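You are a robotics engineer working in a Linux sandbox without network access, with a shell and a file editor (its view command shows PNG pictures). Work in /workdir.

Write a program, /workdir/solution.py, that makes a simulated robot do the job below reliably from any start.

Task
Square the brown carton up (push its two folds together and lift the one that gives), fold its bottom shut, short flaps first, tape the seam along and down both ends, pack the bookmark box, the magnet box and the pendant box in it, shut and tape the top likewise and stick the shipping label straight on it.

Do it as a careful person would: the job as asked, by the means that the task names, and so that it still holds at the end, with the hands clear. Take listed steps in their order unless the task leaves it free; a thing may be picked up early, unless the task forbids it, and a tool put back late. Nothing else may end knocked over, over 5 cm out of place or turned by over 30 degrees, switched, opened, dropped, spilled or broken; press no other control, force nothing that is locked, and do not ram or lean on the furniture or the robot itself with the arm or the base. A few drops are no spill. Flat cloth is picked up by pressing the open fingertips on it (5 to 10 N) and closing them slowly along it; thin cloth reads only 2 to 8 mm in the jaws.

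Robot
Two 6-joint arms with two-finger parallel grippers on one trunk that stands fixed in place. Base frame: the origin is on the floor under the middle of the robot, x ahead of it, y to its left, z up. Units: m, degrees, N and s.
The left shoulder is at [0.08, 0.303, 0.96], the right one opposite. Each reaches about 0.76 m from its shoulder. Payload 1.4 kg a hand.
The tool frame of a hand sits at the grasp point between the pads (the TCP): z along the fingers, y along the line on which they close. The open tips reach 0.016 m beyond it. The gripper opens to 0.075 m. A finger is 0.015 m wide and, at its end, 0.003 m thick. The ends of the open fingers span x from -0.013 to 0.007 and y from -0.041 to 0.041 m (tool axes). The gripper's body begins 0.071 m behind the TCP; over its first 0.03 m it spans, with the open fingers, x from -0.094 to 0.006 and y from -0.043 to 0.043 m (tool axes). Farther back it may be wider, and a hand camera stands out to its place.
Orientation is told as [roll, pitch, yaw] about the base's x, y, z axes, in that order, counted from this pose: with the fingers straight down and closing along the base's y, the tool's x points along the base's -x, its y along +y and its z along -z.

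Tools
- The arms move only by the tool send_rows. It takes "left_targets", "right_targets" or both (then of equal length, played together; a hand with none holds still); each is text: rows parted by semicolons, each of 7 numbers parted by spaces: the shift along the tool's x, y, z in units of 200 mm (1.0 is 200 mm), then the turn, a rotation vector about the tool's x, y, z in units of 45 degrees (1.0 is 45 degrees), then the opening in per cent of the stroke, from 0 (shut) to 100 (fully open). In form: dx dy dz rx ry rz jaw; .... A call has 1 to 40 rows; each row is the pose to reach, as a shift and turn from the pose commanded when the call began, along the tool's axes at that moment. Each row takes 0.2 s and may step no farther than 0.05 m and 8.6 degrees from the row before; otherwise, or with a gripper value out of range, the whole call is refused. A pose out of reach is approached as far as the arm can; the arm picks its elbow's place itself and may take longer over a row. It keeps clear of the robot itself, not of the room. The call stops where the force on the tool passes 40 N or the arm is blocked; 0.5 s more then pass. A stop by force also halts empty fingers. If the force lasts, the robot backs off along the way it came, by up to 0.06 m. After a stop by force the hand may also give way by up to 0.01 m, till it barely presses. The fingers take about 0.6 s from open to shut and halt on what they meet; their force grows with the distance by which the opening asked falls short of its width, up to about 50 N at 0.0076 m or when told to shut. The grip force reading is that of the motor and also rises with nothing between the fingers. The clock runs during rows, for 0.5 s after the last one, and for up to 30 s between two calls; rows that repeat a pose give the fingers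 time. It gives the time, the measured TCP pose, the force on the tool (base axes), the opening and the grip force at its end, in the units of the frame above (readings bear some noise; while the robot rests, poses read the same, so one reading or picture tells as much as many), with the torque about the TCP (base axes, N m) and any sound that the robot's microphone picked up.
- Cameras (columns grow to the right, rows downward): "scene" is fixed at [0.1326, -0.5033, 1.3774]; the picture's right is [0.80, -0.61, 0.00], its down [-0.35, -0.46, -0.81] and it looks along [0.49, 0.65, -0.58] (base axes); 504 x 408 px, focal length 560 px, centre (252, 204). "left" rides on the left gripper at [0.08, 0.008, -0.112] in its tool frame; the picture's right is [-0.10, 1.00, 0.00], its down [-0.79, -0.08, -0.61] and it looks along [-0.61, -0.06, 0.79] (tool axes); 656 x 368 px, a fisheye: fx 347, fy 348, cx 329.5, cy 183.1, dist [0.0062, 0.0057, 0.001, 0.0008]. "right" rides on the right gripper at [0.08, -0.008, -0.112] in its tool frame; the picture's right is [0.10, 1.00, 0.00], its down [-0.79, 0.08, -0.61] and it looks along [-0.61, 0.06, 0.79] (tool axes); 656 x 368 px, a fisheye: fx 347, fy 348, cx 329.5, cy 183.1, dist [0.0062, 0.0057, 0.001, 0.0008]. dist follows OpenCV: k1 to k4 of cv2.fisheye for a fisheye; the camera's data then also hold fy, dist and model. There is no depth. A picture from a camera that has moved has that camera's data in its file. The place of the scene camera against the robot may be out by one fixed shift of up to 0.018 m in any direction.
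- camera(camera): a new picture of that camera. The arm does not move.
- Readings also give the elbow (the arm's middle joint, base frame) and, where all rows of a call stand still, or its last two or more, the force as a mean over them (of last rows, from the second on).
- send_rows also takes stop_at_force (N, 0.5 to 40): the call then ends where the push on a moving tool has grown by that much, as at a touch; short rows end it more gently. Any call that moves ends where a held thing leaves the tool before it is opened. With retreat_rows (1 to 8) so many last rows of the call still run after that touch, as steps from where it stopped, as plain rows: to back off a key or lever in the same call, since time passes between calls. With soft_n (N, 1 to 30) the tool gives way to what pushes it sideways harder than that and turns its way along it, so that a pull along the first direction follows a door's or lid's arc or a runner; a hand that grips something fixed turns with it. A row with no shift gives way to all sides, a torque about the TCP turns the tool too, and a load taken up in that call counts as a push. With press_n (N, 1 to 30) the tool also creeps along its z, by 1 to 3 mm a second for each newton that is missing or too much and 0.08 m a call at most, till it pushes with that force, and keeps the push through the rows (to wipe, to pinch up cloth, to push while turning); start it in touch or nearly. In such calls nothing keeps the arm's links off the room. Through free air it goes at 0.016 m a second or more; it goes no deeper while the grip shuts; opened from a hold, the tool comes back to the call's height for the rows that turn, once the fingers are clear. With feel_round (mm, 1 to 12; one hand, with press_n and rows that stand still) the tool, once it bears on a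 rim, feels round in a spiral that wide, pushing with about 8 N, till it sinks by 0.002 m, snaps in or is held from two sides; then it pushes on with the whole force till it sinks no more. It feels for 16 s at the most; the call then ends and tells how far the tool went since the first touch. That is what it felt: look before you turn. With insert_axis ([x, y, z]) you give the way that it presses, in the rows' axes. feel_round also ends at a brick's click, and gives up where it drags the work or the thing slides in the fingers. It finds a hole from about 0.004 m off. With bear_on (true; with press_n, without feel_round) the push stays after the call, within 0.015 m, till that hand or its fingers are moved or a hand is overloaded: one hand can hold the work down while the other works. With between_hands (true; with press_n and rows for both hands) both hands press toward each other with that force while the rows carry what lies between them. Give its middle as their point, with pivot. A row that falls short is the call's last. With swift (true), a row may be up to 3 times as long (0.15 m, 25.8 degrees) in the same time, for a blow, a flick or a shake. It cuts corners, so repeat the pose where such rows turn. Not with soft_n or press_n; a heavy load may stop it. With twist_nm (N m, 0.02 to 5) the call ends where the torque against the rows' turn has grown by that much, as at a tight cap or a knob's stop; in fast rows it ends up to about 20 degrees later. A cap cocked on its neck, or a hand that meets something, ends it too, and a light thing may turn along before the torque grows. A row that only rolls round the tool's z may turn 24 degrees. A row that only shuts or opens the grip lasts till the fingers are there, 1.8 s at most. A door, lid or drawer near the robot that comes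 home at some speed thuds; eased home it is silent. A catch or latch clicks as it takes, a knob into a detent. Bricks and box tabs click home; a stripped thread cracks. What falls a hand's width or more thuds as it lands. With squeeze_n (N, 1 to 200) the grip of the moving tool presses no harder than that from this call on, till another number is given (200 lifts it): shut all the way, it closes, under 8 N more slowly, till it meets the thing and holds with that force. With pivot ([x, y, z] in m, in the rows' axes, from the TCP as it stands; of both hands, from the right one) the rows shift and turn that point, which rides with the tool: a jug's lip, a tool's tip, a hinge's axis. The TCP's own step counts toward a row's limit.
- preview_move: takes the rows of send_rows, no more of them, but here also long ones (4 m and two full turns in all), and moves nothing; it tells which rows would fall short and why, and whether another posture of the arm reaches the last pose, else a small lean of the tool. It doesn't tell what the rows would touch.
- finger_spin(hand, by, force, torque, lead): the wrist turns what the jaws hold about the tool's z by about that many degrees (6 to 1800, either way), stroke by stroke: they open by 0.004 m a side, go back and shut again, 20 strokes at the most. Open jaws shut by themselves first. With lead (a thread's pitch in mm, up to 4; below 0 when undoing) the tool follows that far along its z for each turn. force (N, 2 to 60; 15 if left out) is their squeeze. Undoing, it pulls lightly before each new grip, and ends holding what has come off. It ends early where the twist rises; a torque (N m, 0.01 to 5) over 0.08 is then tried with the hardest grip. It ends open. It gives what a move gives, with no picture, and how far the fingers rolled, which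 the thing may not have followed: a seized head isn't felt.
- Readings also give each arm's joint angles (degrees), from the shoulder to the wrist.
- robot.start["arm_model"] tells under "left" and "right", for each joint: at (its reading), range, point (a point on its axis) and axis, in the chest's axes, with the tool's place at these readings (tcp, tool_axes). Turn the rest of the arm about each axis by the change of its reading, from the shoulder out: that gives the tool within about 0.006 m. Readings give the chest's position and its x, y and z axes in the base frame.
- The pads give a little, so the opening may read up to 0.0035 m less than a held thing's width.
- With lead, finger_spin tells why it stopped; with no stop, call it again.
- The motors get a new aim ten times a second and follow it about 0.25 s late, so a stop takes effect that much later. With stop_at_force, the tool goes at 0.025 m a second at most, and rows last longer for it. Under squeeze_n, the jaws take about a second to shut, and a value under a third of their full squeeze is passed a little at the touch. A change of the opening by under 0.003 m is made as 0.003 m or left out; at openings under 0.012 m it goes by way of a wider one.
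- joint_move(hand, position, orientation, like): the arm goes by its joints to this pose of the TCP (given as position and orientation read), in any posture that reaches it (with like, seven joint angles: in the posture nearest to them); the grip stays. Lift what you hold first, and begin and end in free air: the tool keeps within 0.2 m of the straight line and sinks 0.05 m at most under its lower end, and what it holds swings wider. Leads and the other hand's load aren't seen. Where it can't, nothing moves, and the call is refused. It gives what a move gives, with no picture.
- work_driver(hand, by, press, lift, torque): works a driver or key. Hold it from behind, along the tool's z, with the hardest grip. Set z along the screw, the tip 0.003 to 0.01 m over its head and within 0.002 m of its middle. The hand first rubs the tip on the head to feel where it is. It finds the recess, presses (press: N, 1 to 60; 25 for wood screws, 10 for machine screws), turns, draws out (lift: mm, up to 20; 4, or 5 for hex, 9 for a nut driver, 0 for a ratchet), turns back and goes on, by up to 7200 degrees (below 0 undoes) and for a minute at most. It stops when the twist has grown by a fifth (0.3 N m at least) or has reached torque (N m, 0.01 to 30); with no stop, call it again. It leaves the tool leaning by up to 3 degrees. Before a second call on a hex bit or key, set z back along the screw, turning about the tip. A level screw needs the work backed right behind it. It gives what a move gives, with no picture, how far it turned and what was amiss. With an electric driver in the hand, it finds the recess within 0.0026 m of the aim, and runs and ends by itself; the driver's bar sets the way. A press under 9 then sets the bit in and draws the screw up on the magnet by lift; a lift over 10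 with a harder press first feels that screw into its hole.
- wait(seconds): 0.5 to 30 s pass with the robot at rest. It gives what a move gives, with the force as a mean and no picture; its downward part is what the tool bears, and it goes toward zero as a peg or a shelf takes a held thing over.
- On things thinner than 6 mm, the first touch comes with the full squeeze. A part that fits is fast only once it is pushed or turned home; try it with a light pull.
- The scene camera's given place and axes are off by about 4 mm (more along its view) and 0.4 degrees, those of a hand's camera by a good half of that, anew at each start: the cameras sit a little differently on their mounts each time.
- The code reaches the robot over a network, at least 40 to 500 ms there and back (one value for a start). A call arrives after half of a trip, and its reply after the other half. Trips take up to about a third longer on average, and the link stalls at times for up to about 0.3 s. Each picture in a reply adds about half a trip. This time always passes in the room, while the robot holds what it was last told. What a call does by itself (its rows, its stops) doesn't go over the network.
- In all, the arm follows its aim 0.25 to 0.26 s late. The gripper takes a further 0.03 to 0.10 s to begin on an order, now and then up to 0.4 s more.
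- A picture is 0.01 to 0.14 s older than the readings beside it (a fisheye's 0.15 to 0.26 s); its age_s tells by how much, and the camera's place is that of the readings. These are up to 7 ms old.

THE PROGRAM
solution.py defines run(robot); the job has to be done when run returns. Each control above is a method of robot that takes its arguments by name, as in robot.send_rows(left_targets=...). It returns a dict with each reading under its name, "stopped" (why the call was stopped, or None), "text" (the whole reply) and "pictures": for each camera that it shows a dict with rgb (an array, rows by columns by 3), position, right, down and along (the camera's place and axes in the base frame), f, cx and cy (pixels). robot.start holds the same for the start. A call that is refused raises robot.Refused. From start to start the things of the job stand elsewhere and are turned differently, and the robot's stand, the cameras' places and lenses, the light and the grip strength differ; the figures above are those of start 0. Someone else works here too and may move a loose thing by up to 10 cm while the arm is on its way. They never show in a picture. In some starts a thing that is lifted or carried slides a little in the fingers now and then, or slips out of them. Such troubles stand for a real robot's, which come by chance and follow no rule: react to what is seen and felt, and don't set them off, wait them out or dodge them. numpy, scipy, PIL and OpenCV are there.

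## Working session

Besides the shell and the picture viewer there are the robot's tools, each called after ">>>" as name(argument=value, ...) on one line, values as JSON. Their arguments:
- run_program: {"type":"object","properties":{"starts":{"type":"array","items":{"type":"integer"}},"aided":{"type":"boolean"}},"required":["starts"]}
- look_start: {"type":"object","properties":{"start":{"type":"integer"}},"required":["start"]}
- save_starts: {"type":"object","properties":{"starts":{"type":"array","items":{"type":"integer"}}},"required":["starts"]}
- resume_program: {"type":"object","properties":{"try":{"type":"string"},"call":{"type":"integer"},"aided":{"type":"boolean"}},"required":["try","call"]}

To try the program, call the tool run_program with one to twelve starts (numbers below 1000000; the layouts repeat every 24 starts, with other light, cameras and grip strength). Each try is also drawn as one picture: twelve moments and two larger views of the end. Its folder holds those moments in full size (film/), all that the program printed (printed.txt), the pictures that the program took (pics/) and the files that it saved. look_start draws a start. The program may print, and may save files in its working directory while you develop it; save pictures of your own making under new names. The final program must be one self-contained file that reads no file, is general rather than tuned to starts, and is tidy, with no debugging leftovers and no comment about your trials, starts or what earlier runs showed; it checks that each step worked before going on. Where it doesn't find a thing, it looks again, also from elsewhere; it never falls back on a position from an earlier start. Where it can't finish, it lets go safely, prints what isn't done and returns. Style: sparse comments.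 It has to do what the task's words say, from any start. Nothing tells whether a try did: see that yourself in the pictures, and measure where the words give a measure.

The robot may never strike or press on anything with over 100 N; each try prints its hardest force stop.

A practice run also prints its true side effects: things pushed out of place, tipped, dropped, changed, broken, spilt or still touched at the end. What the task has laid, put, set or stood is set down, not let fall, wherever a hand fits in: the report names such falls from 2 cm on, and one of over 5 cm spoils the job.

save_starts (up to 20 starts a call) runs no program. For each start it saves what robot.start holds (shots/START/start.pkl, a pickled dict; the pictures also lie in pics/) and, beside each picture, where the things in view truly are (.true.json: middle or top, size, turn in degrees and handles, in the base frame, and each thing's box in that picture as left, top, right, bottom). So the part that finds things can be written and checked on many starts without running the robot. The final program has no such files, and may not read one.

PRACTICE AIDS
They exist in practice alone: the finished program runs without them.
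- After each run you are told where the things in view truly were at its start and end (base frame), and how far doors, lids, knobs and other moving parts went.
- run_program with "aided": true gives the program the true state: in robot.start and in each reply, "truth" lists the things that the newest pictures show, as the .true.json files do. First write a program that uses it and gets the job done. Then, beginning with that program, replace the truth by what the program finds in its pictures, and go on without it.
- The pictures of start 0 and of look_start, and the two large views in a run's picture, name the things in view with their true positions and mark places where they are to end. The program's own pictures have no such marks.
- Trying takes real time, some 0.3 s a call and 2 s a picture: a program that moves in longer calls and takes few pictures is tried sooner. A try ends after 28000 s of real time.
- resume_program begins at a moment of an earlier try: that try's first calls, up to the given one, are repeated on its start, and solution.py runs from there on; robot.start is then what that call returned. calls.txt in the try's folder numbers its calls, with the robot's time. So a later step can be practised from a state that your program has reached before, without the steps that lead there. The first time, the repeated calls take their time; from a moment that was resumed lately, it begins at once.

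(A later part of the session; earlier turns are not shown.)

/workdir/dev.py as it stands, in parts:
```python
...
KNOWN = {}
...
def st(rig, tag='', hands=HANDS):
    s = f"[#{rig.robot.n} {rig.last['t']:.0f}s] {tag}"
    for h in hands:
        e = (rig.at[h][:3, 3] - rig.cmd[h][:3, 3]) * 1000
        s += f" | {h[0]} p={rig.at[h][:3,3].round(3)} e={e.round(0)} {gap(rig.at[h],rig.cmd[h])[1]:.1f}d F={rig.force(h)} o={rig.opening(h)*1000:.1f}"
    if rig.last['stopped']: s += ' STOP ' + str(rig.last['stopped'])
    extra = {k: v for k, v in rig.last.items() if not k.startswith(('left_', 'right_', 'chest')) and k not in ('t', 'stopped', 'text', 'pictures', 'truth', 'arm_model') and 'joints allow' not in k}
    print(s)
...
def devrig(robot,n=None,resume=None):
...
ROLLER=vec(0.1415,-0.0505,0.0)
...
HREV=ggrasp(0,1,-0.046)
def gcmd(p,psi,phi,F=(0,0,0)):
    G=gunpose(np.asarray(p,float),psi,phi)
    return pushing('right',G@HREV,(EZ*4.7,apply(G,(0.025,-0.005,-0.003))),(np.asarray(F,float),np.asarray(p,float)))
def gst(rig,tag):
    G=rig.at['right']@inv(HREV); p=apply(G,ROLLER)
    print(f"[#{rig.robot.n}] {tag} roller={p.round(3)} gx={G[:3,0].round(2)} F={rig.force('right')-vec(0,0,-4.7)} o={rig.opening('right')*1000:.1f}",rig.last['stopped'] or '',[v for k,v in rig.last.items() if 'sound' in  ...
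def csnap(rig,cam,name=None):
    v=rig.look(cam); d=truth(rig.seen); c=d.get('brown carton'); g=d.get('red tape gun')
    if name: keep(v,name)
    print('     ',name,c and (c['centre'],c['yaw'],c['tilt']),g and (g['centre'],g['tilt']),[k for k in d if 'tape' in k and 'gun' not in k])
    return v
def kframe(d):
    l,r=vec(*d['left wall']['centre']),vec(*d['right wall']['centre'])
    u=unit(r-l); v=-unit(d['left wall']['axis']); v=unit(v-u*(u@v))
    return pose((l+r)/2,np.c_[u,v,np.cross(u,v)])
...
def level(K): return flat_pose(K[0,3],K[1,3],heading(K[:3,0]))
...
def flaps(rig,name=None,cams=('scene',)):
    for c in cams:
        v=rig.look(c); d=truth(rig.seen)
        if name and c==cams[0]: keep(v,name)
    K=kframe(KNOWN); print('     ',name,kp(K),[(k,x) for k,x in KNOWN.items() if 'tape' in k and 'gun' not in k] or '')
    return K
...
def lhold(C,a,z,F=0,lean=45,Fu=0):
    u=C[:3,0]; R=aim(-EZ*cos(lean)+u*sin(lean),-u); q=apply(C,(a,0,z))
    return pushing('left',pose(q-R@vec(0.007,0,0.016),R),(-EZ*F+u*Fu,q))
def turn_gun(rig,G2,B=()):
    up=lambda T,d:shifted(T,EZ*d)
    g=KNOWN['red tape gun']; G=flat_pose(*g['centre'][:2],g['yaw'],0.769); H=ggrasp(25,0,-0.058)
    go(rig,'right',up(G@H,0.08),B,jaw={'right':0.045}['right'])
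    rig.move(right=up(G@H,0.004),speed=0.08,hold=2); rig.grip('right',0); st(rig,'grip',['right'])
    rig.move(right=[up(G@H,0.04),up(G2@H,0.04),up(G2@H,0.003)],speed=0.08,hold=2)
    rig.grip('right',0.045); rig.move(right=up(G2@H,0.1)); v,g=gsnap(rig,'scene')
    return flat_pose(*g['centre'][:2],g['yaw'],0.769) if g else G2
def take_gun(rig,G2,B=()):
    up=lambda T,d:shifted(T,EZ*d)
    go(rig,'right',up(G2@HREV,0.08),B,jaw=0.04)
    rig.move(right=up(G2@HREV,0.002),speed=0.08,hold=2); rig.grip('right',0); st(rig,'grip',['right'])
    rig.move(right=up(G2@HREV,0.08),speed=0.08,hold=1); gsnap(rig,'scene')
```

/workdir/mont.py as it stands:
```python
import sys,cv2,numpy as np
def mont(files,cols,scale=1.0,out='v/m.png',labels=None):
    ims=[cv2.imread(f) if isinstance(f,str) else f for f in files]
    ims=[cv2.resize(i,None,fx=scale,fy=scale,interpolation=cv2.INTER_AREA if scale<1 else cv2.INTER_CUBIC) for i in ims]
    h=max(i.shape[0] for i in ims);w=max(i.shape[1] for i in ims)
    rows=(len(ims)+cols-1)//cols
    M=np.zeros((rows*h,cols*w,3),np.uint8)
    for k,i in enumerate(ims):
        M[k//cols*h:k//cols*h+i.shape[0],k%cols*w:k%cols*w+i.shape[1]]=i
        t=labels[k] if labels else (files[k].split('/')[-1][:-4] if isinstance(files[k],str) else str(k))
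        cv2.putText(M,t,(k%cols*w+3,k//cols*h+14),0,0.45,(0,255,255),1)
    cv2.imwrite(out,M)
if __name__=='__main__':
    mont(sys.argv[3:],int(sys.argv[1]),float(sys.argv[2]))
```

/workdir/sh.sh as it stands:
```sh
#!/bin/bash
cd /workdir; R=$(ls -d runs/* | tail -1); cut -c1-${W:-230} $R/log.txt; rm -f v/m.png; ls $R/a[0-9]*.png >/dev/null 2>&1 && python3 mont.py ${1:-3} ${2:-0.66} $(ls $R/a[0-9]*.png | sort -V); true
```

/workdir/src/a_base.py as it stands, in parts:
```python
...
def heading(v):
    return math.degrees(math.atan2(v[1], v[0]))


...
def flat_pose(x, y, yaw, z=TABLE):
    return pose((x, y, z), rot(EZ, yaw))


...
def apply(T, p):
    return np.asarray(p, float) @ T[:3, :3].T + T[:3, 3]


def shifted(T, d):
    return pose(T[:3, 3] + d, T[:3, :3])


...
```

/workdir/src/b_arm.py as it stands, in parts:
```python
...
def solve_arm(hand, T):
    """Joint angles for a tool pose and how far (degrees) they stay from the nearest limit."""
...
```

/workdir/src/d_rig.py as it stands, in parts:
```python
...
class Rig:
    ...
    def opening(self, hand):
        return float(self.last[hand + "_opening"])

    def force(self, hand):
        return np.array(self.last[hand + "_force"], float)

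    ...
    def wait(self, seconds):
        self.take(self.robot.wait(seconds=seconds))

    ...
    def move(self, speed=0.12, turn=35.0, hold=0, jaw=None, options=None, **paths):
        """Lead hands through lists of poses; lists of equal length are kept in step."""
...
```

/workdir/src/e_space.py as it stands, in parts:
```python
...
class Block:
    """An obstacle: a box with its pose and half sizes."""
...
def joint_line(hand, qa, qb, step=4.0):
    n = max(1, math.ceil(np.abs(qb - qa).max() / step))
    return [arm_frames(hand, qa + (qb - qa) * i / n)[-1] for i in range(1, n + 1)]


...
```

```bash
cd /workdir && cat > solution.py <<'E'
import sys; sys.path.insert(0,'/workdir')
from dev import *
def run(robot):
    rig=devrig(robot,1,('040_start1',121))
    C=level(kframe(KNOWN)); u,v=C[:3,0],C[:3,1]; top=0.181
    rig.wait(10); flaps(rig)
    rig.move(left=[shifted(rig.cmd['left'],EZ*0.03+v*0.015*np.sign(v[0])),shifted(rig.cmd['left'],EZ*0.08+v*0.02*np.sign(v[0])-u*0.04)],speed=0.08); flaps(rig,'a0')
    rig.move(right=[shifted(rig.cmd['right'],EZ*0.03-v*0.015*np.sign(v[0])),shifted(rig.cmd['right'],EZ*0.08-v*0.02*np.sign(v[0])+u*0.08)],speed=0.08); flaps(rig,'a1')
    rig.move(left=lhold(C,-0.07,top+0.075),jaw=0.075); flaps(rig,'a2')
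    rig.move(left=lhold(C,-0.07,top+0.02),speed=0.04,hold=1); st(rig,'half',['left']); flaps(rig,'a3')
    rig.move(left=lhold(C,-0.07,top,8),speed=0.04,hold=1); st(rig,'hold',['left']); flaps(rig,'a4')
    B=[Block(shifted(C,EZ*0.09),(0.114,0.079,0.095))]
    G2=turn_gun(rig,flat_pose(0.44,-0.50,57,0.769),B)
    take_gun(rig,G2,B)
    psi=heading(-u); T=gcmd(apply(C,(0.17,0,0.13)),psi,0)
    rig.move(right=joint_line('right',solve_arm('right',rig.cmd['right'])[0],solve_arm('right',T)[0])[:-1]+[T],hold=2); gst(rig,'ready')
    flaps(rig,'a5'); csnap(rig,'right','a6'); csnap(rig,'left','a7')
E
```

```text
(no output)
```

>>> resume_program(try="040_start1", call=121, aided=true)

```text
start 1: the program ran to its end; ended at 264 s after 28 calls; force stops 0; side effects: order back bottom is still touched; order front bottom is still touched; order gun is still touched; picture: runs/041_start1/film.png
truly, at the start (base frame, m): brown carton middle [0.359, -0.075, 0.742], turned -83.0 degrees; bookmark box middle [0.398, 0.344, 0.751], turned 74.0 degrees; brown carton inside top [0.315, -0.081, 0.818], turned -83.0 degrees; magnet box middle [0.403, 0.149, 0.755], turned -177.0 degrees; pendant box middle [0.579, -0.071, 0.757], turned 59.0 degrees; shipping label middle [0.54, 0.128, 0.815], turned -110.0 degrees; brown carton left bottom flap middle [0.27, -0.051, 0.748], turned to 0.0 degrees (shut 90.0, open 0.0); brown carton left wall middle [0.354, -0.04, 0.748], turned to 2.0 degrees (shut 90.0, open 0.0); brown carton front bottom flap middle [0.271, -0.087, 0.742], turned to 0.0 degrees (shut 90.0, open 0.0); brown carton back wall middle [0.378, -0.224, 0.751], turned to 178.0 degrees (shut 90.0, open 0.0); brown carton back bottom flap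 middle [0.29, -0.235, 0.751], turned to 0.0 degrees (shut 90.0, open 0.0); brown carton left top flap middle [0.439, -0.03, 0.748], turned to 0.0 degrees (shut 90.0, open 0.0); brown carton front top flap middle [0.447, -0.064, 0.742], turned to 0.0 degrees (shut 90.0, open 0.0); brown carton right bottom flap middle [0.298, -0.27, 0.744], turned to -0.0 degrees (shut 90.0, open 0.0); brown carton right wall middle [0.383, -0.259, 0.744], turned to 2.0 degrees (shut 90.0, open 0.0); brown carton back top flap middle [0.466, -0.212, 0.751], turned to 0.0 degrees (shut 90.0, open 0.0)
truly, at the end (base frame, m): brown carton middle [0.326, -0.115, 0.866], turned -69.0 degrees; bookmark box middle [0.398, 0.344, 0.751], turned 74.0 degrees; pendant box middle [0.579, -0.071, 0.757], turned 59.0 degrees; shipping label middle [0.54, 0.128, 0.815], turned -110.0 degrees; brown carton left bottom flap middle [0.371, -0.019, 0.914], turned to 89.3 degrees (shut 90.0, open 0.0); red tape gun middle [0.479, -0.286, 1.015], turned 48.0 degrees; brown carton front bottom flap middle [0.361, -0.101, 0.922], turned to 83.0 degrees (shut 90.0, open 0.0); brown carton left wall middle [0.357, 0.017, 0.866], turned to 89.5 degrees (shut 90.0, open 0.0); brown carton back bottom flap middle [0.434, -0.073, 0.921], turned to 84.0 degrees (shut 90.0, open 0.0); brown carton back wall middle [0.47, -0.06, 0.866], turned to 90.5 degrees (shut 90.0, open 0.0); brown carton right bottom flap middle [0.425, -0.156, 0.914], turned to 89.4 degrees (shut 90.0, open 0.0); brown carton left top flap middle [0.358, 0.016, 0.782], turned to 1.3 degrees (shut 90.0, open 0.0); brown carton front top flap middle [0.326, -0.115, 0.778], turned to -0.1 degrees (shut 90.0, open 0.0); brown carton back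 top flap middle [0.469, -0.06, 0.778], turned to 1.3 degrees (shut 90.0, open 0.0); brown carton right wall middle [0.439, -0.191, 0.866], turned to 89.5 degrees (shut 90.0, open 0.0); brown carton right top flap middle [0.439, -0.191, 0.782], turned to -0.0 degrees (shut 90.0, open 0.0)
truly, parts that move: brown carton left bottom flap turns from 90 (shut) to 0 (open) degrees: 0 at the start, 0 to 89.7 on the way, 89.3 at the end; brown carton left wall turns from 90 (shut) to 0 (open) degrees: 2 at the start, 2 to 89.5 on the way, 89.5 at the end; brown carton front bottom flap turns from 90 (shut) to 0 (open) degrees: 0 at the start, 0 to 89.9 on the way, 83 at the end; brown carton back wall turns from 90 (shut) to 0 (open) degrees: 178 at the start, 90.5 to 178 on the way, 90.5 at the end; brown carton back bottom flap turns from 90 (shut) to 0 (open) degrees: 0 at the start, -1.3 to 88.3 on the way, 84 at the end; brown carton left top flap turns from 90 (shut) to 0 (open) degrees: 0 at the start, 0 to 1.3 on the way, 1.3 at the end; brown carton front top flap turns from 90 (shut) to 0 (open) degrees: 0 at the start, -0.7 to 1.5 on the way, -0.1 at the end; brown carton right bottom flap turns from 90 (shut) to 0 (open) degrees: -0 at the start, -0 to 89.7 on the way, 89.4 at the end
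```

```bash
cd /workdir && W=260 ./sh.sh 3 0.8
```

```text
      None c=[ 0.398 -0.086  0.866] yaw=-69 uz=0.00 vz=-1.00 kb=88 fb=90 lb=90 lW=89 rb=90 
      a0 c=[ 0.398 -0.086  0.866] yaw=-69 uz=0.00 vz=-1.00 kb=52 fb=90 lb=90 lW=89 rb=90 
      a1 c=[ 0.398 -0.087  0.866] yaw=-68 uz=0.00 vz=-1.00 kb=52 fb=53 lb=88 lW=90 rb=87 
      a2 c=[ 0.398 -0.087  0.866] yaw=-68 uz=0.00 vz=-1.00 kb=52 fb=53 lb=88 lW=90 rb=87 
[#130 230s] half | l p=[ 0.372 -0.017  0.963] e=[ 1. -2.  6.] 1.1d F=[0.3 0.5 3.1] o=75.0
      a3 c=[ 0.398 -0.087  0.866] yaw=-68 uz=0.00 vz=-1.00 kb=56 fb=54 lb=88 lW=90 rb=88 
[#132 233s] hold | l p=[ 0.371 -0.017  0.937] e=[ 13. -16.  18.] 5.8d F=[0.1 0.4 9.8] o=75.0
      a4 c=[ 0.398 -0.087  0.866] yaw=-68 uz=0.00 vz=-1.00 kb=84 fb=83 lb=89 lW=90 rb=89 
[#136 240s] grip | r p=[ 0.38  -0.453  0.768] e=[-2. -1.  0.] 0.2d F=[-0.1  0.5 -0.2] o=21.8
    gun {'centre': [0.441, -0.495, 0.769], 'size': [0.307, 0.125, 0.058], 'yaw': 57.0, 'tilt': 0, 'foot_top_z': [0.74, 0.798], 'handles': [[0.404, -0.583, 0.769]]} []
[#143 256s] grip | r p=[ 0.431 -0.543  0.769] e=[0. 1. 3.] 0.3d F=[ 0.8 -0.6  2.1] o=21.8
    gun {'centre': [0.436, -0.498, 0.837], 'size': [0.307, 0.125, 0.058], 'yaw': 57.0, 'tilt': 2, 'foot_top_z': [0.803, 0.871], 'handles': [[0.4, -0.586, 0.84]]} []
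[#146] ready roller=[ 0.459 -0.244  0.872] gx=[-0.    0.01 -1.  ] F=[ 2.3 -0.6  1.3] o=21.8  []
      a5 c=[ 0.398 -0.087  0.866] yaw=-68 uz=0.00 vz=-1.00 kb=84 fb=83 lb=89 lW=90 rb=89 
      a6 ([0.326, -0.115, 0.866], -69.0, 90) ([0.479, -0.286, 1.015], 91) []
      a7 ([0.326, -0.115, 0.866], -69.0, 90) ([0.479, -0.286, 1.015], 91) []
```

View /workdir/v/m.png

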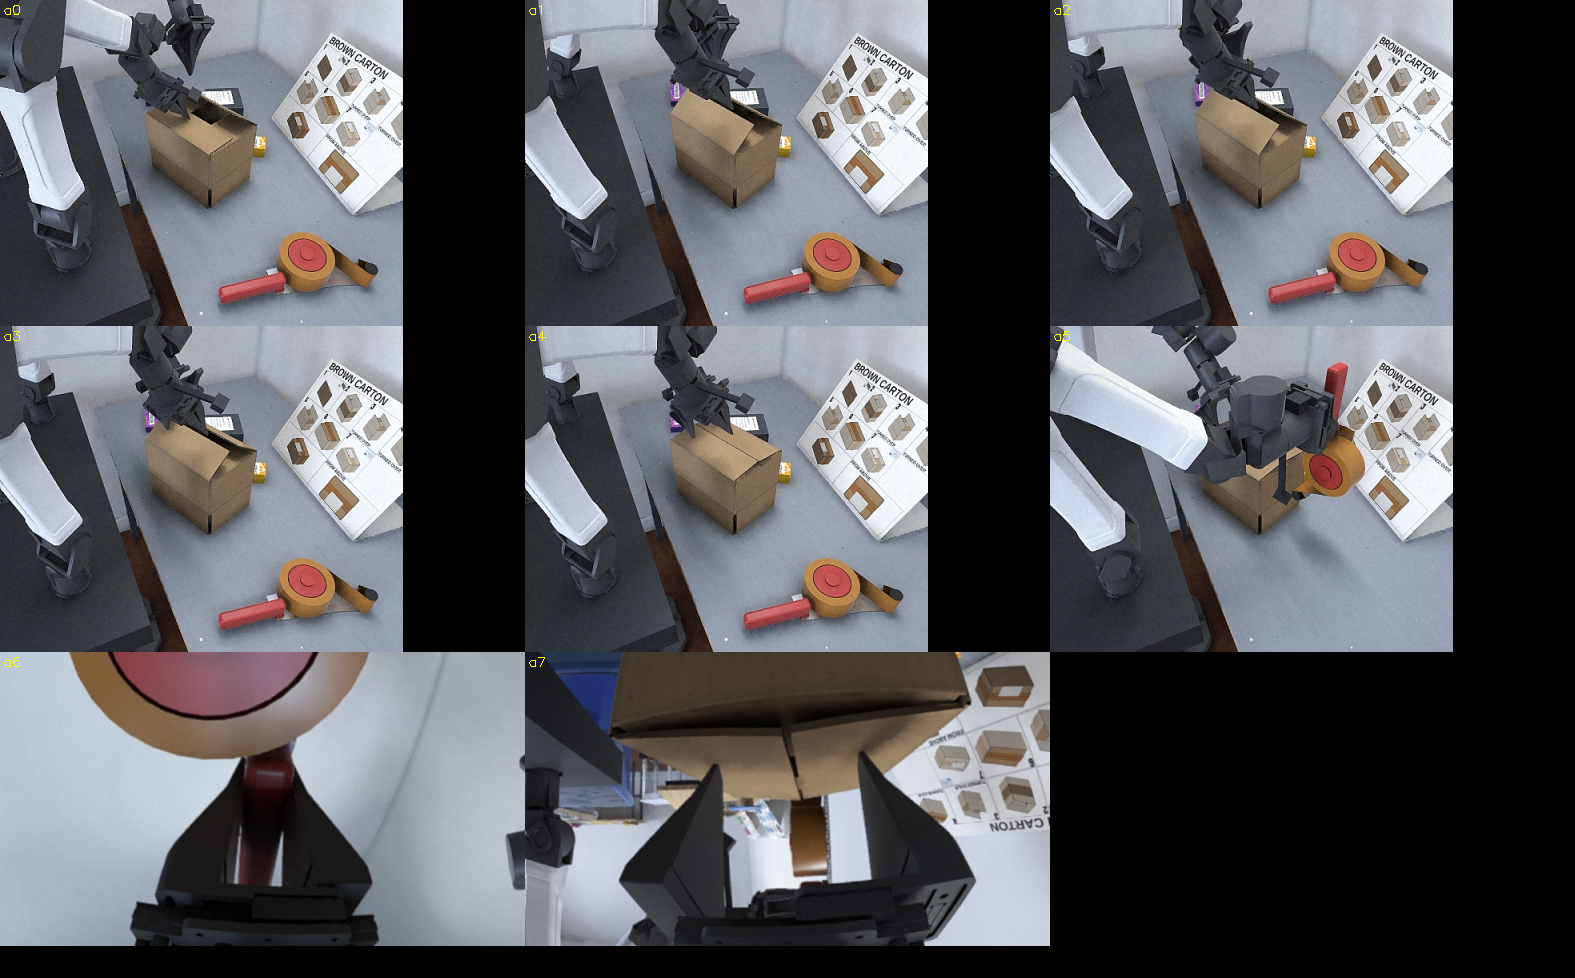

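```bash
cd /workdir
cat > solution.py <<'E'
import sys; sys.path.insert(0,'/workdir')
from dev import *
def run(robot):
    rig=devrig(robot,1,('041_start1',149))
    C=level(kframe(KNOWN)); u,v=C[:3,0],C[:3,1]; top=0.181; psi=heading(-u)
    rig.move(left=lhold(C,-0.07,top,14),speed=0.04,hold=1); st(rig,'hold',['left']); flaps(rig)
    P=lambda a,z:apply(C,(a,0,z))
    def step(tag,poses,name,cams=('scene',)):
        rig.move(right=poses,speed=0.04,hold=2); gst(rig,tag); print('    ',apply(inv(C),apply(rig.at['right']@inv(HREV),ROLLER)).round(3),rig.force('left'))
        for i,c in enumerate(cams): flaps(rig,f'a{name}{i}',(c,))
    step('wall',[gcmd(P(0.1255,top-0.055),psi,0,-u*5)],1,('scene','left'))
    step('up',[gcmd(P(0.1255,top-0.0),psi,0,-u*5)],2,('scene','left'))
    step('corner',[gcmd(P(0.1135+0.012*cos(t),top+0.012*sin(t)),psi,0,-(u*cos(t)+EZ*sin(t))*(5+t/20)) for t in (30,60,90)]+[gcmd(P(0.09,top+0.012),psi,0,-EZ*10)],3,('scene','left'))
    step('top',[gcmd(P(0.02,top+0.012),psi,0,-EZ*10)],4,('scene','left'))
E
```

```text
(no output)
```

>>> resume_program(try="041_start1", call=149, aided=true)

```text
start 1: the program ran to its end; ended at 278 s after 14 calls; force stops 0; side effects: order back bottom is still touched; order front bottom is still touched; picture: runs/042_start1/film.png
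truly, at the start (base frame, m): brown carton middle [0.359, -0.075, 0.742], turned -83.0 degrees; bookmark box middle [0.398, 0.344, 0.751], turned 74.0 degrees; brown carton inside top [0.315, -0.081, 0.818], turned -83.0 degrees; magnet box middle [0.403, 0.149, 0.755], turned -177.0 degrees; pendant box middle [0.579, -0.071, 0.757], turned 59.0 degrees; shipping label middle [0.54, 0.128, 0.815], turned -110.0 degrees; brown carton left bottom flap middle [0.27, -0.051, 0.748], turned to 0.0 degrees (shut 90.0, open 0.0); brown carton left wall middle [0.354, -0.04, 0.748], turned to 2.0 degrees (shut 90.0, open 0.0); brown carton front bottom flap middle [0.271, -0.087, 0.742], turned to 0.0 degrees (shut 90.0, open 0.0); brown carton back wall middle [0.378, -0.224, 0.751], turned to 178.0 degrees (shut 90.0, open 0.0); brown carton back bottom flap middle [0.29, -0.235, 0.751], turned to 0.0 degrees (shut 90.0, open 0.0); brown carton left top flap middle [0.439, -0.03, 0.748], turned to 0.0 degrees (shut 90.0, open 0.0); brown carton front top flap middle [0.447, -0.064, 0.742], turned to 0.0 degrees (shut 90.0, open 0.0); brown carton right bottom flap middle [0.298, -0.27, 0.744], turned to -0.0 degrees (shut 90.0, open 0.0); brown carton right wall middle [0.383, -0.259, 0.744], turned to 2.0 degrees (shut 90.0, open 0.0); brown carton back top flap middle [0.466, -0.212, 0.751], turned to 0.0 degrees (shut 90.0, open 0.0)
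truly, at the end (base frame, m): brown carton middle [0.326, -0.115, 0.866], turned -69.0 degrees; bookmark box middle [0.398, 0.344, 0.751], turned 74.0 degrees; brown carton inside top [0.398, -0.087, 0.911], turned -69.0 degrees; pendant box middle [0.579, -0.071, 0.757], turned 59.0 degrees; shipping label middle [0.54, 0.128, 0.815], turned -110.0 degrees; brown carton left bottom flap middle [0.371, -0.019, 0.914], turned to 89.1 degrees (shut 90.0, open 0.0); brown carton front bottom flap middle [0.361, -0.101, 0.925], turned to 78.8 degrees (shut 90.0, open 0.0); brown carton back bottom flap middle [0.435, -0.073, 0.925], turned to 78.5 degrees (shut 90.0, open 0.0); brown carton left wall middle [0.357, 0.017, 0.866], turned to 89.4 degrees (shut 90.0, open 0.0); brown carton back wall middle [0.47, -0.06, 0.866], turned to 90.6 degrees (shut 90.0, open 0.0); brown carton right bottom flap middle [0.425, -0.156, 0.914], turned to 89.1 degrees (shut 90.0, open 0.0); brown carton left top flap middle [0.358, 0.016, 0.782], turned to 1.2 degrees (shut 90.0, open 0.0); brown carton front top flap middle [0.326, -0.115, 0.778], turned to -0.1 degrees (shut 90.0, open 0.0); brown carton right wall middle [0.439, -0.191, 0.866], turned to 89.4 degrees (shut 90.0, open 0.0); brown carton back top flap middle [0.469, -0.06, 0.778], turned to 1.3 degrees (shut 90.0, open 0.0); brown carton right top flap middle [0.439, -0.191, 0.782], turned to -0.0 degrees (shut 90.0, open 0.0)
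truly, parts that move: brown carton left bottom flap turns from 90 (shut) to 0 (open) degrees: 0 at the start, 0 to 89.7 on the way, 89.1 at the end; brown carton left wall turns from 90 (shut) to 0 (open) degrees: 2 at the start, 2 to 89.5 on the way, 89.4 at the end; brown carton front bottom flap turns from 90 (shut) to 0 (open) degrees: 0 at the start, 0 to 89.9 on the way, 78.8 at the end; brown carton back wall turns from 90 (shut) to 0 (open) degrees: 178 at the start, 90.5 to 178 on the way, 90.6 at the end; brown carton back bottom flap turns from 90 (shut) to 0 (open) degrees: 0 at the start, 0 to 88.2 on the way, 78.5 at the end; brown carton left top flap turns from 90 (shut) to 0 (open) degrees: 0 at the start, 0 to 1.3 on the way, 1.2 at the end; brown carton front top flap turns from 90 (shut) to 0 (open) degrees: 0 at the start, -0.7 to 0 on the way, -0.1 at the end; brown carton right bottom flap turns from 90 (shut) to 0 (open) degrees: -0 at the start, -0 to 89.7 on the way, 89.1 at the end
```

```bash
cd /workdir && W=260 ./sh.sh 4 0.7
```

```text
[#150 266s] hold | l p=[ 0.374 -0.021  0.941] e=[ 26. -32.  33.] 12.0d F=[ 1.1 -0.3  8. ] o=75.0
      None c=[ 0.398 -0.087  0.866] yaw=-68 uz=0.00 vz=-1.00 kb=78 fb=79 lb=89 lW=89 rb=89 
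[#152] wall roller=[ 0.443 -0.175  0.885] gx=[ 0.02  0.08 -1.  ] F=[1.3 1.2 5.4] o=0.0  []
     [0.099 0.009 0.145] [ 1.1 -0.8  8.2]
      a10 c=[ 0.398 -0.087  0.866] yaw=-68 uz=0.00 vz=-1.00 kb=78 fb=79 lb=89 lW=89 rb=89 
      a11 c=[ 0.398 -0.087  0.866] yaw=-68 uz=0.00 vz=-1.00 kb=78 fb=79 lb=89 lW=89 rb=89 
[#155] up roller=[ 0.443 -0.172  0.94 ] gx=[ 0.02  0.08 -1.  ] F=[-0.1 -0.1  3.5] o=0.0  []
     [0.096 0.01  0.2  ] [ 1.3 -1.3  8.2]
      a20 c=[ 0.398 -0.087  0.866] yaw=-68 uz=0.00 vz=-1.00 kb=78 fb=79 lb=89 lW=89 rb=89 
      a21 c=[ 0.398 -0.087  0.866] yaw=-68 uz=0.00 vz=-1.00 kb=78 fb=79 lb=89 lW=89 rb=89 
[#158] corner roller=[ 0.412 -0.179  0.908] gx=[-0.08 -0.04 -1.  ] F=[0.4 0.5 5.3] o=0.0  []
     [ 0.091 -0.02   0.168] [-0.4 -0.5  7.9]
      a30 c=[ 0.398 -0.087  0.866] yaw=-68 uz=0.00 vz=-1.00 kb=78 fb=79 lb=89 lW=89 rb=89 
      a31 c=[ 0.398 -0.087  0.866] yaw=-68 uz=0.00 vz=-1.00 kb=78 fb=79 lb=89 lW=89 rb=89 
[#161] top roller=[ 0.386 -0.121  0.905] gx=[-0.09 -0.08 -0.99] F=[-0.4  0.4  4.9] o=0.0  []
     [ 0.028 -0.024  0.165] [ 1.5 -0.5  7.3]
      a40 c=[ 0.398 -0.087  0.866] yaw=-68 uz=0.00 vz=-1.00 kb=78 fb=79 lb=89 lW=89 rb=89 
      a41 c=[ 0.398 -0.087  0.866] yaw=-68 uz=0.00 vz=-1.00 kb=78 fb=79 lb=89 lW=89 rb=89 
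```

View /workdir/v/m.png

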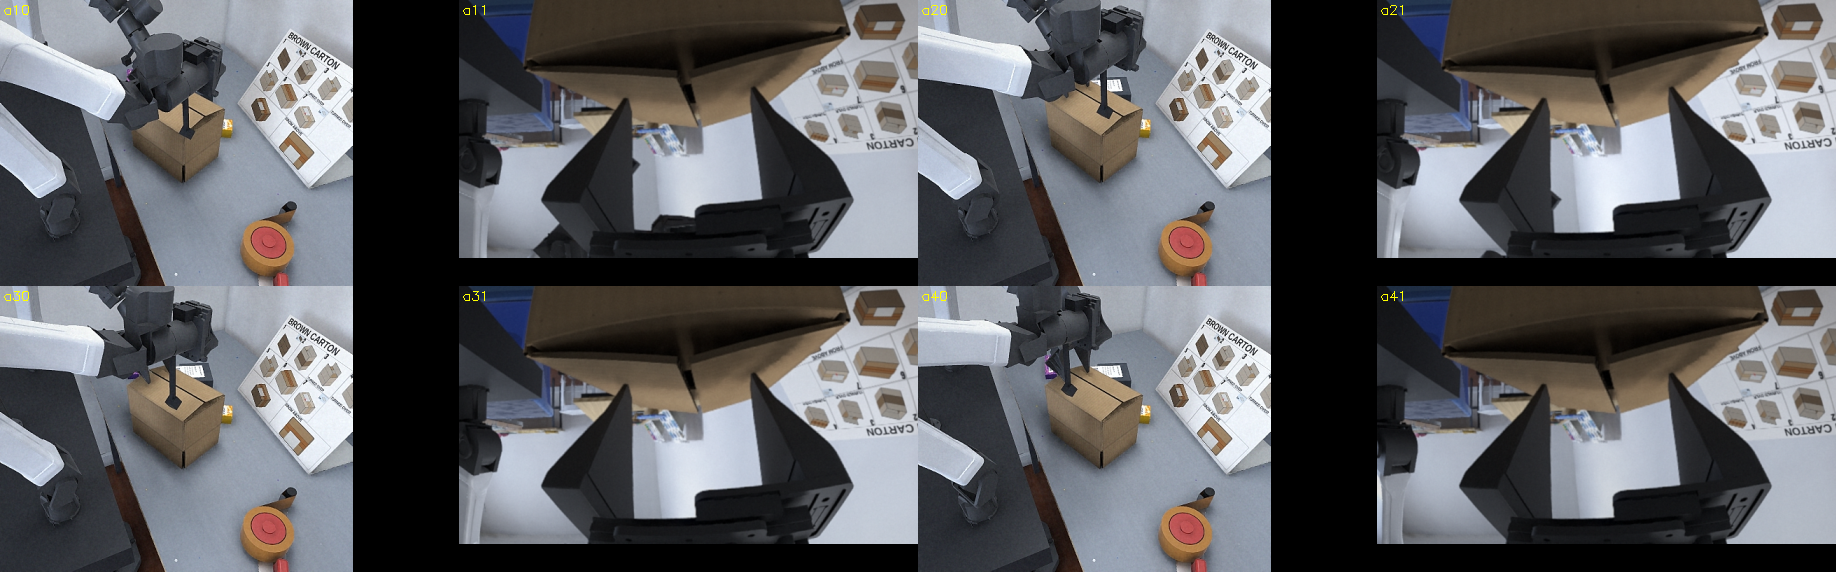

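```bash
cd /workdir; ls runs | tail -3; grep -v "^chest\|elbow\|joints allow" runs/042_start1/texts.txt | head -40 | cut -c1-260; echo; tail -32 runs/042_start1/calls.txt | cut -c1-150; ls runs/042_start1/film; cat runs/042_start1/printed.txt | head
```

```text
040_start1
041_start1
042_start1
#150 send_rows t: 266.1
left_position: [0.3672, -0.0244, 0.9458]
left_orientation: [-5.1, -48.6, -65.1]
left_force: [1.1, -0.3, 8.0]
left_torque: [-0.05, -0.04, 0.0]
left_opening: 0.075
left_gripper_force: 0.2
left_joint angles: [39.6, 11.5, 0.0, 110.1, 14.6, 66.2, -18.2]
right_position: [0.4735, -0.2706, 1.0782]
right_orientation: [178.4, -85.7, -157.6]
right_force: [1.3, -1.1, 0.3]
right_torque: [0.02, 0.02, -0.01]
right_opening: 0.0
right_gripper_force: 41.5
right_joint angles: [-6.9, -13.6, 0.0, 144.0, -45.3, 62.3, 2.4]
#152 send_rows t: 268.9
left_position: [0.3672, -0.0244, 0.9457]
left_orientation: [-5.1, -48.6, -65.1]
left_force: [1.1, -0.8, 8.2]
left_mean force: [0.87, -0.53, 8.31]
left_torque: [-0.02, -0.01, 0.04]
left_opening: 0.075
left_gripper_force: 0.1
left_joint angles: [39.6, 11.5, 0.0, 110.1, 14.6, 66.2, -18.2]
right_position: [0.4516, -0.215, 1.0707]
right_orientation: [121.4, -83.0, -96.0]
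right_force: [1.3, 1.2, 0.7]
right_mean force: [1.31, 0.04, 0.18]
right_torque: [-0.03, 0.0, 0.01]
right_opening: 0.0
right_gripper_force: 41.8
right_joint angles: [2.1, -17.1, 0.0, 147.7, -44.5, 66.9, 7.5]
#155 send_rows t: 271.7
left_position: [0.3672, -0.0243, 0.9457]
left_orientation: [-5.1, -48.5, -65.1]
left_force: [1.3, -1.3, 8.2]
left_mean force: [1.06, -0.34, 8.22]
left_torque: [-0.05, -0.05, 0.02]
left_opening: 0.075
left_gripper_force: 0.1

132 232.6 s send_rows
133 232.7 s camera
134 236.5 s send_rows
135 238.5 s send_rows
136 240.0 s send_rows
137 243.8 s send_rows
138 245.2 s send_rows
139 246.9 s send_rows
140 247.0 s camera
141 252.3 s send_rows
142 254.4 s send_rows
143 255.8 s send_rows
144 258.0 s send_rows
145 258.2 s camera
146 264.1 s send_rows
147 264.2 s camera
148 264.4 s camera
149 264.6 s camera
150 266.1 s send_rows
151 266.2 s camera
152 268.9 s send_rows
153 269.0 s camera
154 269.2 s camera
155 271.7 s send_rows
156 271.8 s camera
157 272.0 s camera
158 274.5 s send_rows
159 274.6 s camera
160 274.8 s camera
161 277.8 s send_rows
162 277.9 s camera
163 278.1 s camera
00_210s.png
01_222s.png
02_236s.png
03_252s.png
04_266s.png
05_266s.png
06_266s.png
07_269s.png
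08_272s.png
09_275s.png
10_278s.png
11_278s.png
```

```bash
cd /workdir && tail -32 runs/041_start1/calls.txt | cut -c1-150; grep -v "^chest\|elbow\|joints allow" runs/041_start1/texts.txt | tail -18 | cut -c1-260
```

```text
118 208.3 s send_rows
119 209.2 s camera
120 210.3 s send_rows
121 211.1 s camera
122 221.8 s wait
123 221.9 s camera
124 223.9 s send_rows
125 224.1 s camera
126 226.6 s send_rows
127 226.7 s camera
128 228.0 s send_rows
129 228.1 s camera
130 230.4 s send_rows
131 230.5 s camera
132 232.6 s send_rows
133 232.7 s camera
134 236.5 s send_rows
135 238.5 s send_rows
136 240.0 s send_rows
137 243.8 s send_rows
138 245.2 s send_rows
139 246.9 s send_rows
140 247.0 s camera
141 252.3 s send_rows
142 254.4 s send_rows
143 255.8 s send_rows
144 257.7 s send_rows
145 257.9 s camera
146 263.8 s send_rows
147 263.9 s camera
148 264.1 s camera
149 264.3 s camera
right_joint angles: [-38.7, 42.8, 0.0, 76.9, 59.8, 91.5, 87.0]
#146 send_rows t: 263.8
left_position: [0.3646, -0.0198, 0.9421]
left_orientation: [-5.8, -46.9, -64.3]
left_force: [-0.4, 0.5, 8.6]
left_mean force: [-0.36, 0.08, 9.44]
left_torque: [-0.02, -0.01, 0.03]
left_opening: 0.075
left_gripper_force: 0.0
left_joint angles: [39.4, 11.6, 0.0, 109.9, 16.3, 66.5, -18.3]
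right_position: [0.4702, -0.2708, 1.06]
right_orientation: [99.9, -87.0, -79.0]
right_force: [2.3, -0.6, -3.4]
right_mean force: [1.97, -0.43, -3.38]
right_torque: [0.12, 0.08, 0.01]
right_opening: 0.0218
right_gripper_force: 53.8
right_joint angles: [-7.2, -13.3, 0.0, 144.3, -41.6, 61.9, 3.2]
```

```bash
cd /workdir && ls runs/042_start1/pics | tail -30 | tr '\n' ' '; echo; ls runs/041_start1/pics | grep png | tr '\n' ' '; ls runs/041_start1/film | tr '\n' ' '; grep -A20 "^#144" runs/041_start1/texts.txt | grep "right\|#"; python3 mont.py 3 0.9 runs/042_start1/film/0[2-5]*.png runs/041_start1/film/0[78]*.png
```

```text
186_left.json 186_left.png 189_scene.json 189_scene.png 191_scene.json 191_scene.png 192_left.json 192_left.png 194_scene.json 194_scene.png 195_left.json 195_left.png 197_scene.json 197_scene.png 198_left.json 198_left.png 200_scene.json 200_scene.png 201_left.json 201_left.png 
153_scene.png 155_scene.png 157_scene.png 159_scene.png 161_scene.png 163_scene.png 165_scene.png 173_scene.png 178_scene.png 180_scene.png 181_right.png 182_left.png 00_176s.png 01_185s.png 02_207s.png 03_211s.png 04_222s.png 05_227s.png 06_228s.png 07_233s.png 08_245s.png 09_247s.png 10_264s.png 11_264s.png #144 send_rows t: 257.7
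right_position: [0.4295, -0.5453, 0.8431]
right_orientation: [0.4, -1.5, -125.7]
right_force: [-0.3, -0.2, -5.1]
right_torque: [-0.28, 0.06, -0.01]
right_opening: 0.0218
right_gripper_force: 54.3
right_joint angles: [-38.7, 42.8, 0.0, 76.9, 59.8, 91.5, 87.0]
right_elbow: [0.2162, -0.4252, 1.1541]
right joints allow a turn about the tool's z of: [30.0, -210.0]
#146 send_rows t: 263.8
```

View /workdir/v/m.png

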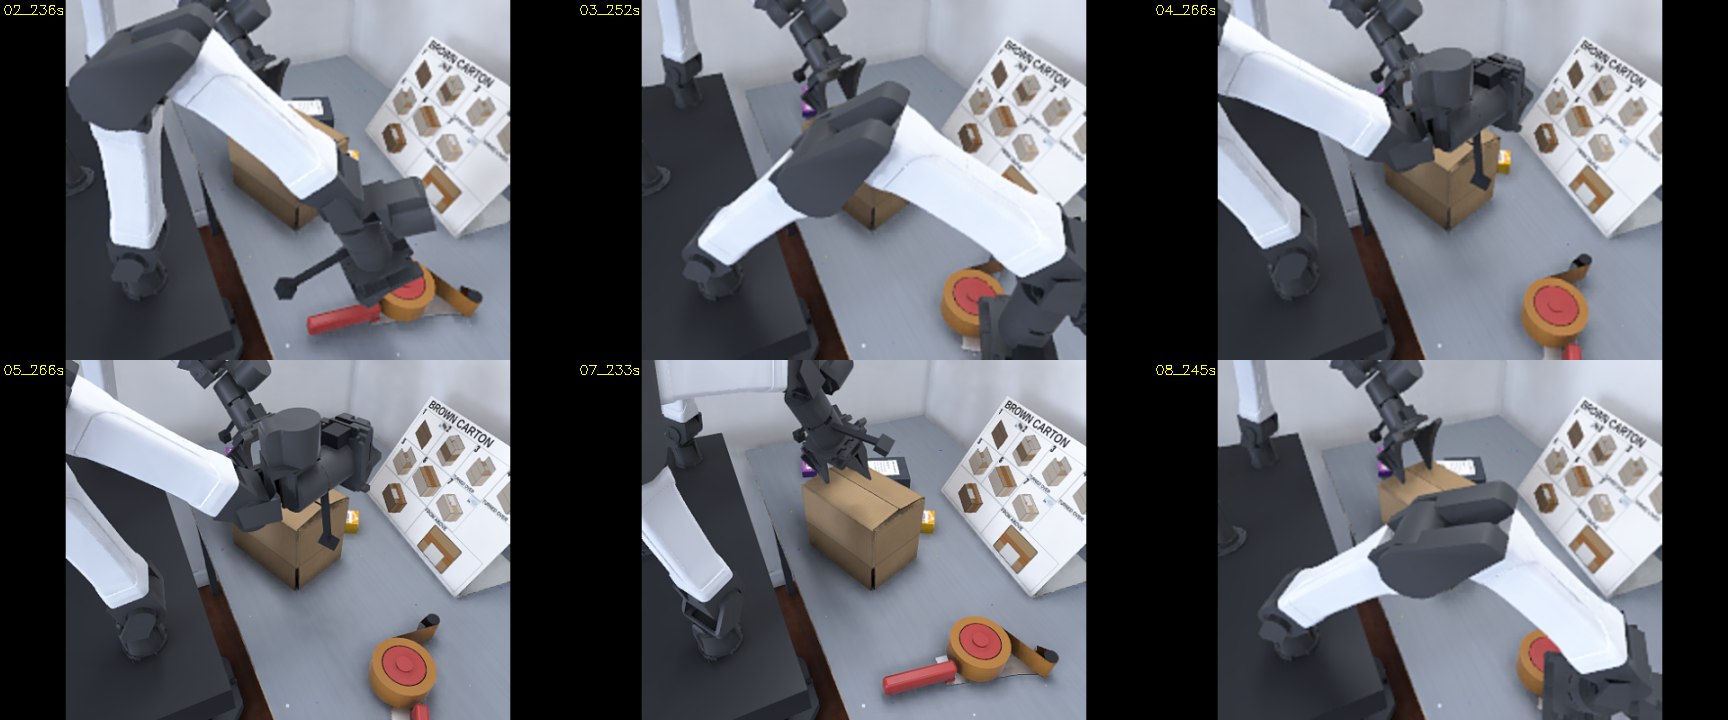

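```bash
cd /workdir
cat > solution.py <<'E'
import sys; sys.path.insert(0,'/workdir')
from dev import *
def run(robot):
    rig=devrig(robot,1,('041_start1',140))
    C=level(kframe(KNOWN)); u,v=C[:3,0],C[:3,1]; top=0.181; psi=heading(-u)
    B=[Block(shifted(C,EZ*0.09),(0.114,0.079,0.095))]
    for i in range(3):
        g=KNOWN['red tape gun']; take_gun(rig,flat_pose(*g['centre'][:2],g['yaw'],0.769),B); st(rig,'lifted')
        if rig.opening('right')>0.015: break
    T=gcmd(apply(C,(0.17,0,0.13)),psi,0)
    rig.move(right=joint_line('right',solve_arm('right',rig.cmd['right'])[0],solve_arm('right',T)[0])[:-1]+[T],hold=2); gst(rig,'ready')
    rig.move(left=lhold(C,-0.07,top,13),speed=0.04,hold=1); st(rig,'hold',['left']); flaps(rig)
    P=lambda a,z:apply(C,(a,0,z))
    def step(tag,poses,name,cams=('scene',)):
        rig.move(right=poses,speed=0.04,hold=2); gst(rig,tag); print('    ',apply(inv(C),apply(rig.at['right']@inv(HREV),ROLLER)).round(3),rig.force('left'))
        for i,c in enumerate(cams): flaps(rig,f'a{name}{i}',(c,))
    step('wall',[gcmd(P(0.1255,top-0.055),psi,0,-u*5)],1,('scene','left'))
    step('up',[gcmd(P(0.1255,top-0.0),psi,0,-u*5)],2,('scene','left'))
    step('corner',[gcmd(P(0.1135+0.012*cos(t),top+0.012*sin(t)),psi,0,-(u*cos(t)+EZ*sin(t))*(5+t/20)) for t in (30,60,90)]+[gcmd(P(0.09,top+0.012),psi,0,-EZ*10)],3,('scene','left'))
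    step('top',[gcmd(P(0.02,top+0.012),psi,0,-EZ*10)],4,('scene','left'))
E
```

```text
(no output)
```

>>> resume_program(try="041_start1", call=140, aided=true)

```text
start 1: the program ran to its end; ended at 277 s after 20 calls; force stops 0; side effects: order back bottom is still touched; order front bottom is still touched; order gun is still touched; picture: runs/043_start1/film.png
truly, at the start (base frame, m): brown carton middle [0.359, -0.075, 0.742], turned -83.0 degrees; bookmark box middle [0.398, 0.344, 0.751], turned 74.0 degrees; brown carton inside top [0.315, -0.081, 0.818], turned -83.0 degrees; magnet box middle [0.403, 0.149, 0.755], turned -177.0 degrees; pendant box middle [0.579, -0.071, 0.757], turned 59.0 degrees; shipping label middle [0.54, 0.128, 0.815], turned -110.0 degrees; brown carton left bottom flap middle [0.27, -0.051, 0.748], turned to 0.0 degrees (shut 90.0, open 0.0); brown carton left wall middle [0.354, -0.04, 0.748], turned to 2.0 degrees (shut 90.0, open 0.0); brown carton front bottom flap middle [0.271, -0.087, 0.742], turned to 0.0 degrees (shut 90.0, open 0.0); brown carton back wall middle [0.378, -0.224, 0.751], turned to 178.0 degrees (shut 90.0, open 0.0); brown carton back bottom flap middle [0.29, -0.235, 0.751], turned to 0.0 degrees (shut 90.0, open 0.0); brown carton left top flap middle [0.439, -0.03, 0.748], turned to 0.0 degrees (shut 90.0, open 0.0); brown carton front top flap middle [0.447, -0.064, 0.742], turned to 0.0 degrees (shut 90.0, open 0.0); brown carton right bottom flap middle [0.298, -0.27, 0.744], turned to -0.0 degrees (shut 90.0, open 0.0); brown carton right wall middle [0.383, -0.259, 0.744], turned to 2.0 degrees (shut 90.0, open 0.0); brown carton back top flap middle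 [0.466, -0.212, 0.751], turned to 0.0 degrees (shut 90.0, open 0.0)
truly, at the end (base frame, m): brown carton middle [0.325, -0.112, 0.866], turned -68.0 degrees; bookmark box middle [0.398, 0.344, 0.751], turned 74.0 degrees; brown carton inside top [0.396, -0.084, 0.911], turned -68.0 degrees; pendant box middle [0.579, -0.071, 0.757], turned 59.0 degrees; shipping label middle [0.54, 0.128, 0.815], turned -110.0 degrees; brown carton left bottom flap middle [0.369, -0.016, 0.913], turned to 90.0 degrees (shut 90.0, open 0.0); red tape gun middle [0.426, -0.154, 1.074], turned -58.0 degrees; brown carton left wall middle [0.355, 0.02, 0.866], turned to 89.6 degrees (shut 90.0, open 0.0); brown carton front bottom flap middle [0.361, -0.098, 0.917], turned to 90.3 degrees (shut 90.0, open 0.0); brown carton back bottom flap middle [0.433, -0.07, 0.917], turned to 90.3 degrees (shut 90.0, open 0.0); brown carton back wall middle [0.468, -0.056, 0.866], turned to 90.4 degrees (shut 90.0, open 0.0); brown carton right bottom flap middle [0.424, -0.153, 0.913], turned to 90.0 degrees (shut 90.0, open 0.0); brown carton left top flap middle [0.356, 0.019, 0.782], turned to 1.2 degrees (shut 90.0, open 0.0); brown carton front top flap middle [0.325, -0.112, 0.778], turned to 0.4 degrees (shut 90.0, open 0.0); brown carton back top flap middle [0.468, -0.056, 0.778], turned to 0.8 degrees (shut 90.0, open 0.0); brown carton right wall middle [0.438, -0.188, 0.866], turned to 89.6 degrees (shut 90.0, open 0.0)
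truly, parts that move: brown carton left bottom flap turns from 90 (shut) to 0 (open) degrees: 0 at the start, 0 to 90 on the way, 90 at the end; brown carton left wall turns from 90 (shut) to 0 (open) degrees: 2 at the start, 2 to 89.7 on the way, 89.6 at the end; brown carton front bottom flap turns from 90 (shut) to 0 (open) degrees: 0 at the start, 0 to 90.3 on the way, 90.3 at the end; brown carton back wall turns from 90 (shut) to 0 (open) degrees: 178 at the start, 90.3 to 178 on the way, 90.4 at the end; brown carton back bottom flap turns from 90 (shut) to 0 (open) degrees: 0 at the start, 0 to 90.3 on the way, 90.3 at the end; brown carton left top flap turns from 90 (shut) to 0 (open) degrees: 0 at the start, 0 to 1.3 on the way, 1.2 at the end; brown carton front top flap turns from 90 (shut) to 0 (open) degrees: 0 at the start, -0.7 to 0.4 on the way, 0.4 at the end; brown carton right bottom flap turns from 90 (shut) to 0 (open) degrees: -0 at the start, -0 to 90 on the way, 90 at the end
```

```bash
cd /workdir && W=260 ./sh.sh 4 0.7
```

```text
[#143 256s] grip | r p=[ 0.432 -0.543  0.769] e=[0. 1. 3.] 0.3d F=[ 0.3 -0.4  2.2] o=21.8
    gun {'centre': [0.436, -0.498, 0.837], 'size': [0.307, 0.125, 0.058], 'yaw': 57.0, 'tilt': 2, 'foot_top_z': [0.803, 0.871], 'handles': [[0.4, -0.586, 0.84]]} []
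[#145 258s] lifted | l p=[ 0.371 -0.017  0.937] e=[ 13. -16.  17.] 5.8d F=[-0.3  0.1  9.3] o=75.0 | r p=[ 0.429 -0.546  0.841] e=[-2. -2. -3.] 1.3d F=[-1.  -0.4 -6.5] o=21.8
[#146] ready roller=[ 0.46  -0.245  0.872] gx=[-0.  0. -1.] F=[ 2.2 -0.2  1. ] o=21.8  []
[#147 265s] hold | l p=[ 0.369 -0.016  0.934] e=[ 20. -24.  24.] 9.3d F=[ 1.4 -1.8 11.5] o=74.6
      None c=[ 0.398 -0.087  0.866] yaw=-68 uz=0.00 vz=-1.00 kb=87 fb=87 lb=90 lW=90 rb=90 
   !#149 {'heard': 'rip'}
[#149] wall roller=[ 0.444 -0.202  0.869] gx=[ 0.    0.01 -1.  ] F=[ 3.4 -4.9  2.2] o=21.8  ['rip']
     [0.124 0.001 0.129] [ 0.8 -1.  11.1]
      a10 c=[ 0.398 -0.086  0.866] yaw=-68 uz=0.00 vz=-1.00 kb=88 fb=88 lb=90 lW=90 rb=90 
      a11 c=[ 0.398 -0.086  0.866] yaw=-68 uz=0.00 vz=-1.00 kb=88 fb=88 lb=90 lW=90 rb=90 
   !#152 {'heard': 'rip'}
[#152] up roller=[ 0.442 -0.188  0.927] gx=[-0.    0.04 -1.  ] F=[ 0.8 -1.8  2.2] o=21.8  ['rip']
     [0.11  0.004 0.187] [ 1.7 -1.7  9.1]
      a20 c=[ 0.396 -0.084  0.866] yaw=-68 uz=0.00 vz=-1.00 kb=90 fb=90 lb=90 lW=90 rb=90 
      a21 c=[ 0.396 -0.084  0.866] yaw=-68 uz=0.00 vz=-1.00 kb=90 fb=90 lb=90 lW=90 rb=90 
   !#155 {'heard': 'rip'}
[#155] corner roller=[ 0.428 -0.174  0.927] gx=[-0.02 -0.01 -1.  ] F=[ 1.2 -0.9  9.4] o=21.8  ['rip']
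     [ 0.092 -0.004  0.187] [ 1.2 -1.6  8.3]
      a30 c=[ 0.396 -0.084  0.866] yaw=-68 uz=0.00 vz=-1.00 kb=90 fb=90 lb=90 lW=90 rb=90 
      a31 c=[ 0.396 -0.084  0.866] yaw=-68 uz=0.00 vz=-1.00 kb=90 fb=90 lb=90 lW=90 rb=90 
   !#158 {'heard': 'rip, rip'}
[#158] top roller=[ 0.404 -0.114  0.927] gx=[-0.01 -0.03 -1.  ] F=[ 0.1 -1.   9.6] o=21.8  ['rip, rip']
     [ 0.027 -0.004  0.187] [ 0.8 -2.2  9.5]
      a40 c=[ 0.396 -0.084  0.866] yaw=-68 uz=0.00 vz=-1.00 kb=90 fb=90 lb=90 lW=90 rb=90 
      a41 c=[ 0.396 -0.084  0.866] yaw=-68 uz=0.00 vz=-1.00 kb=90 fb=90 lb=90 lW=90 rb=90 
```

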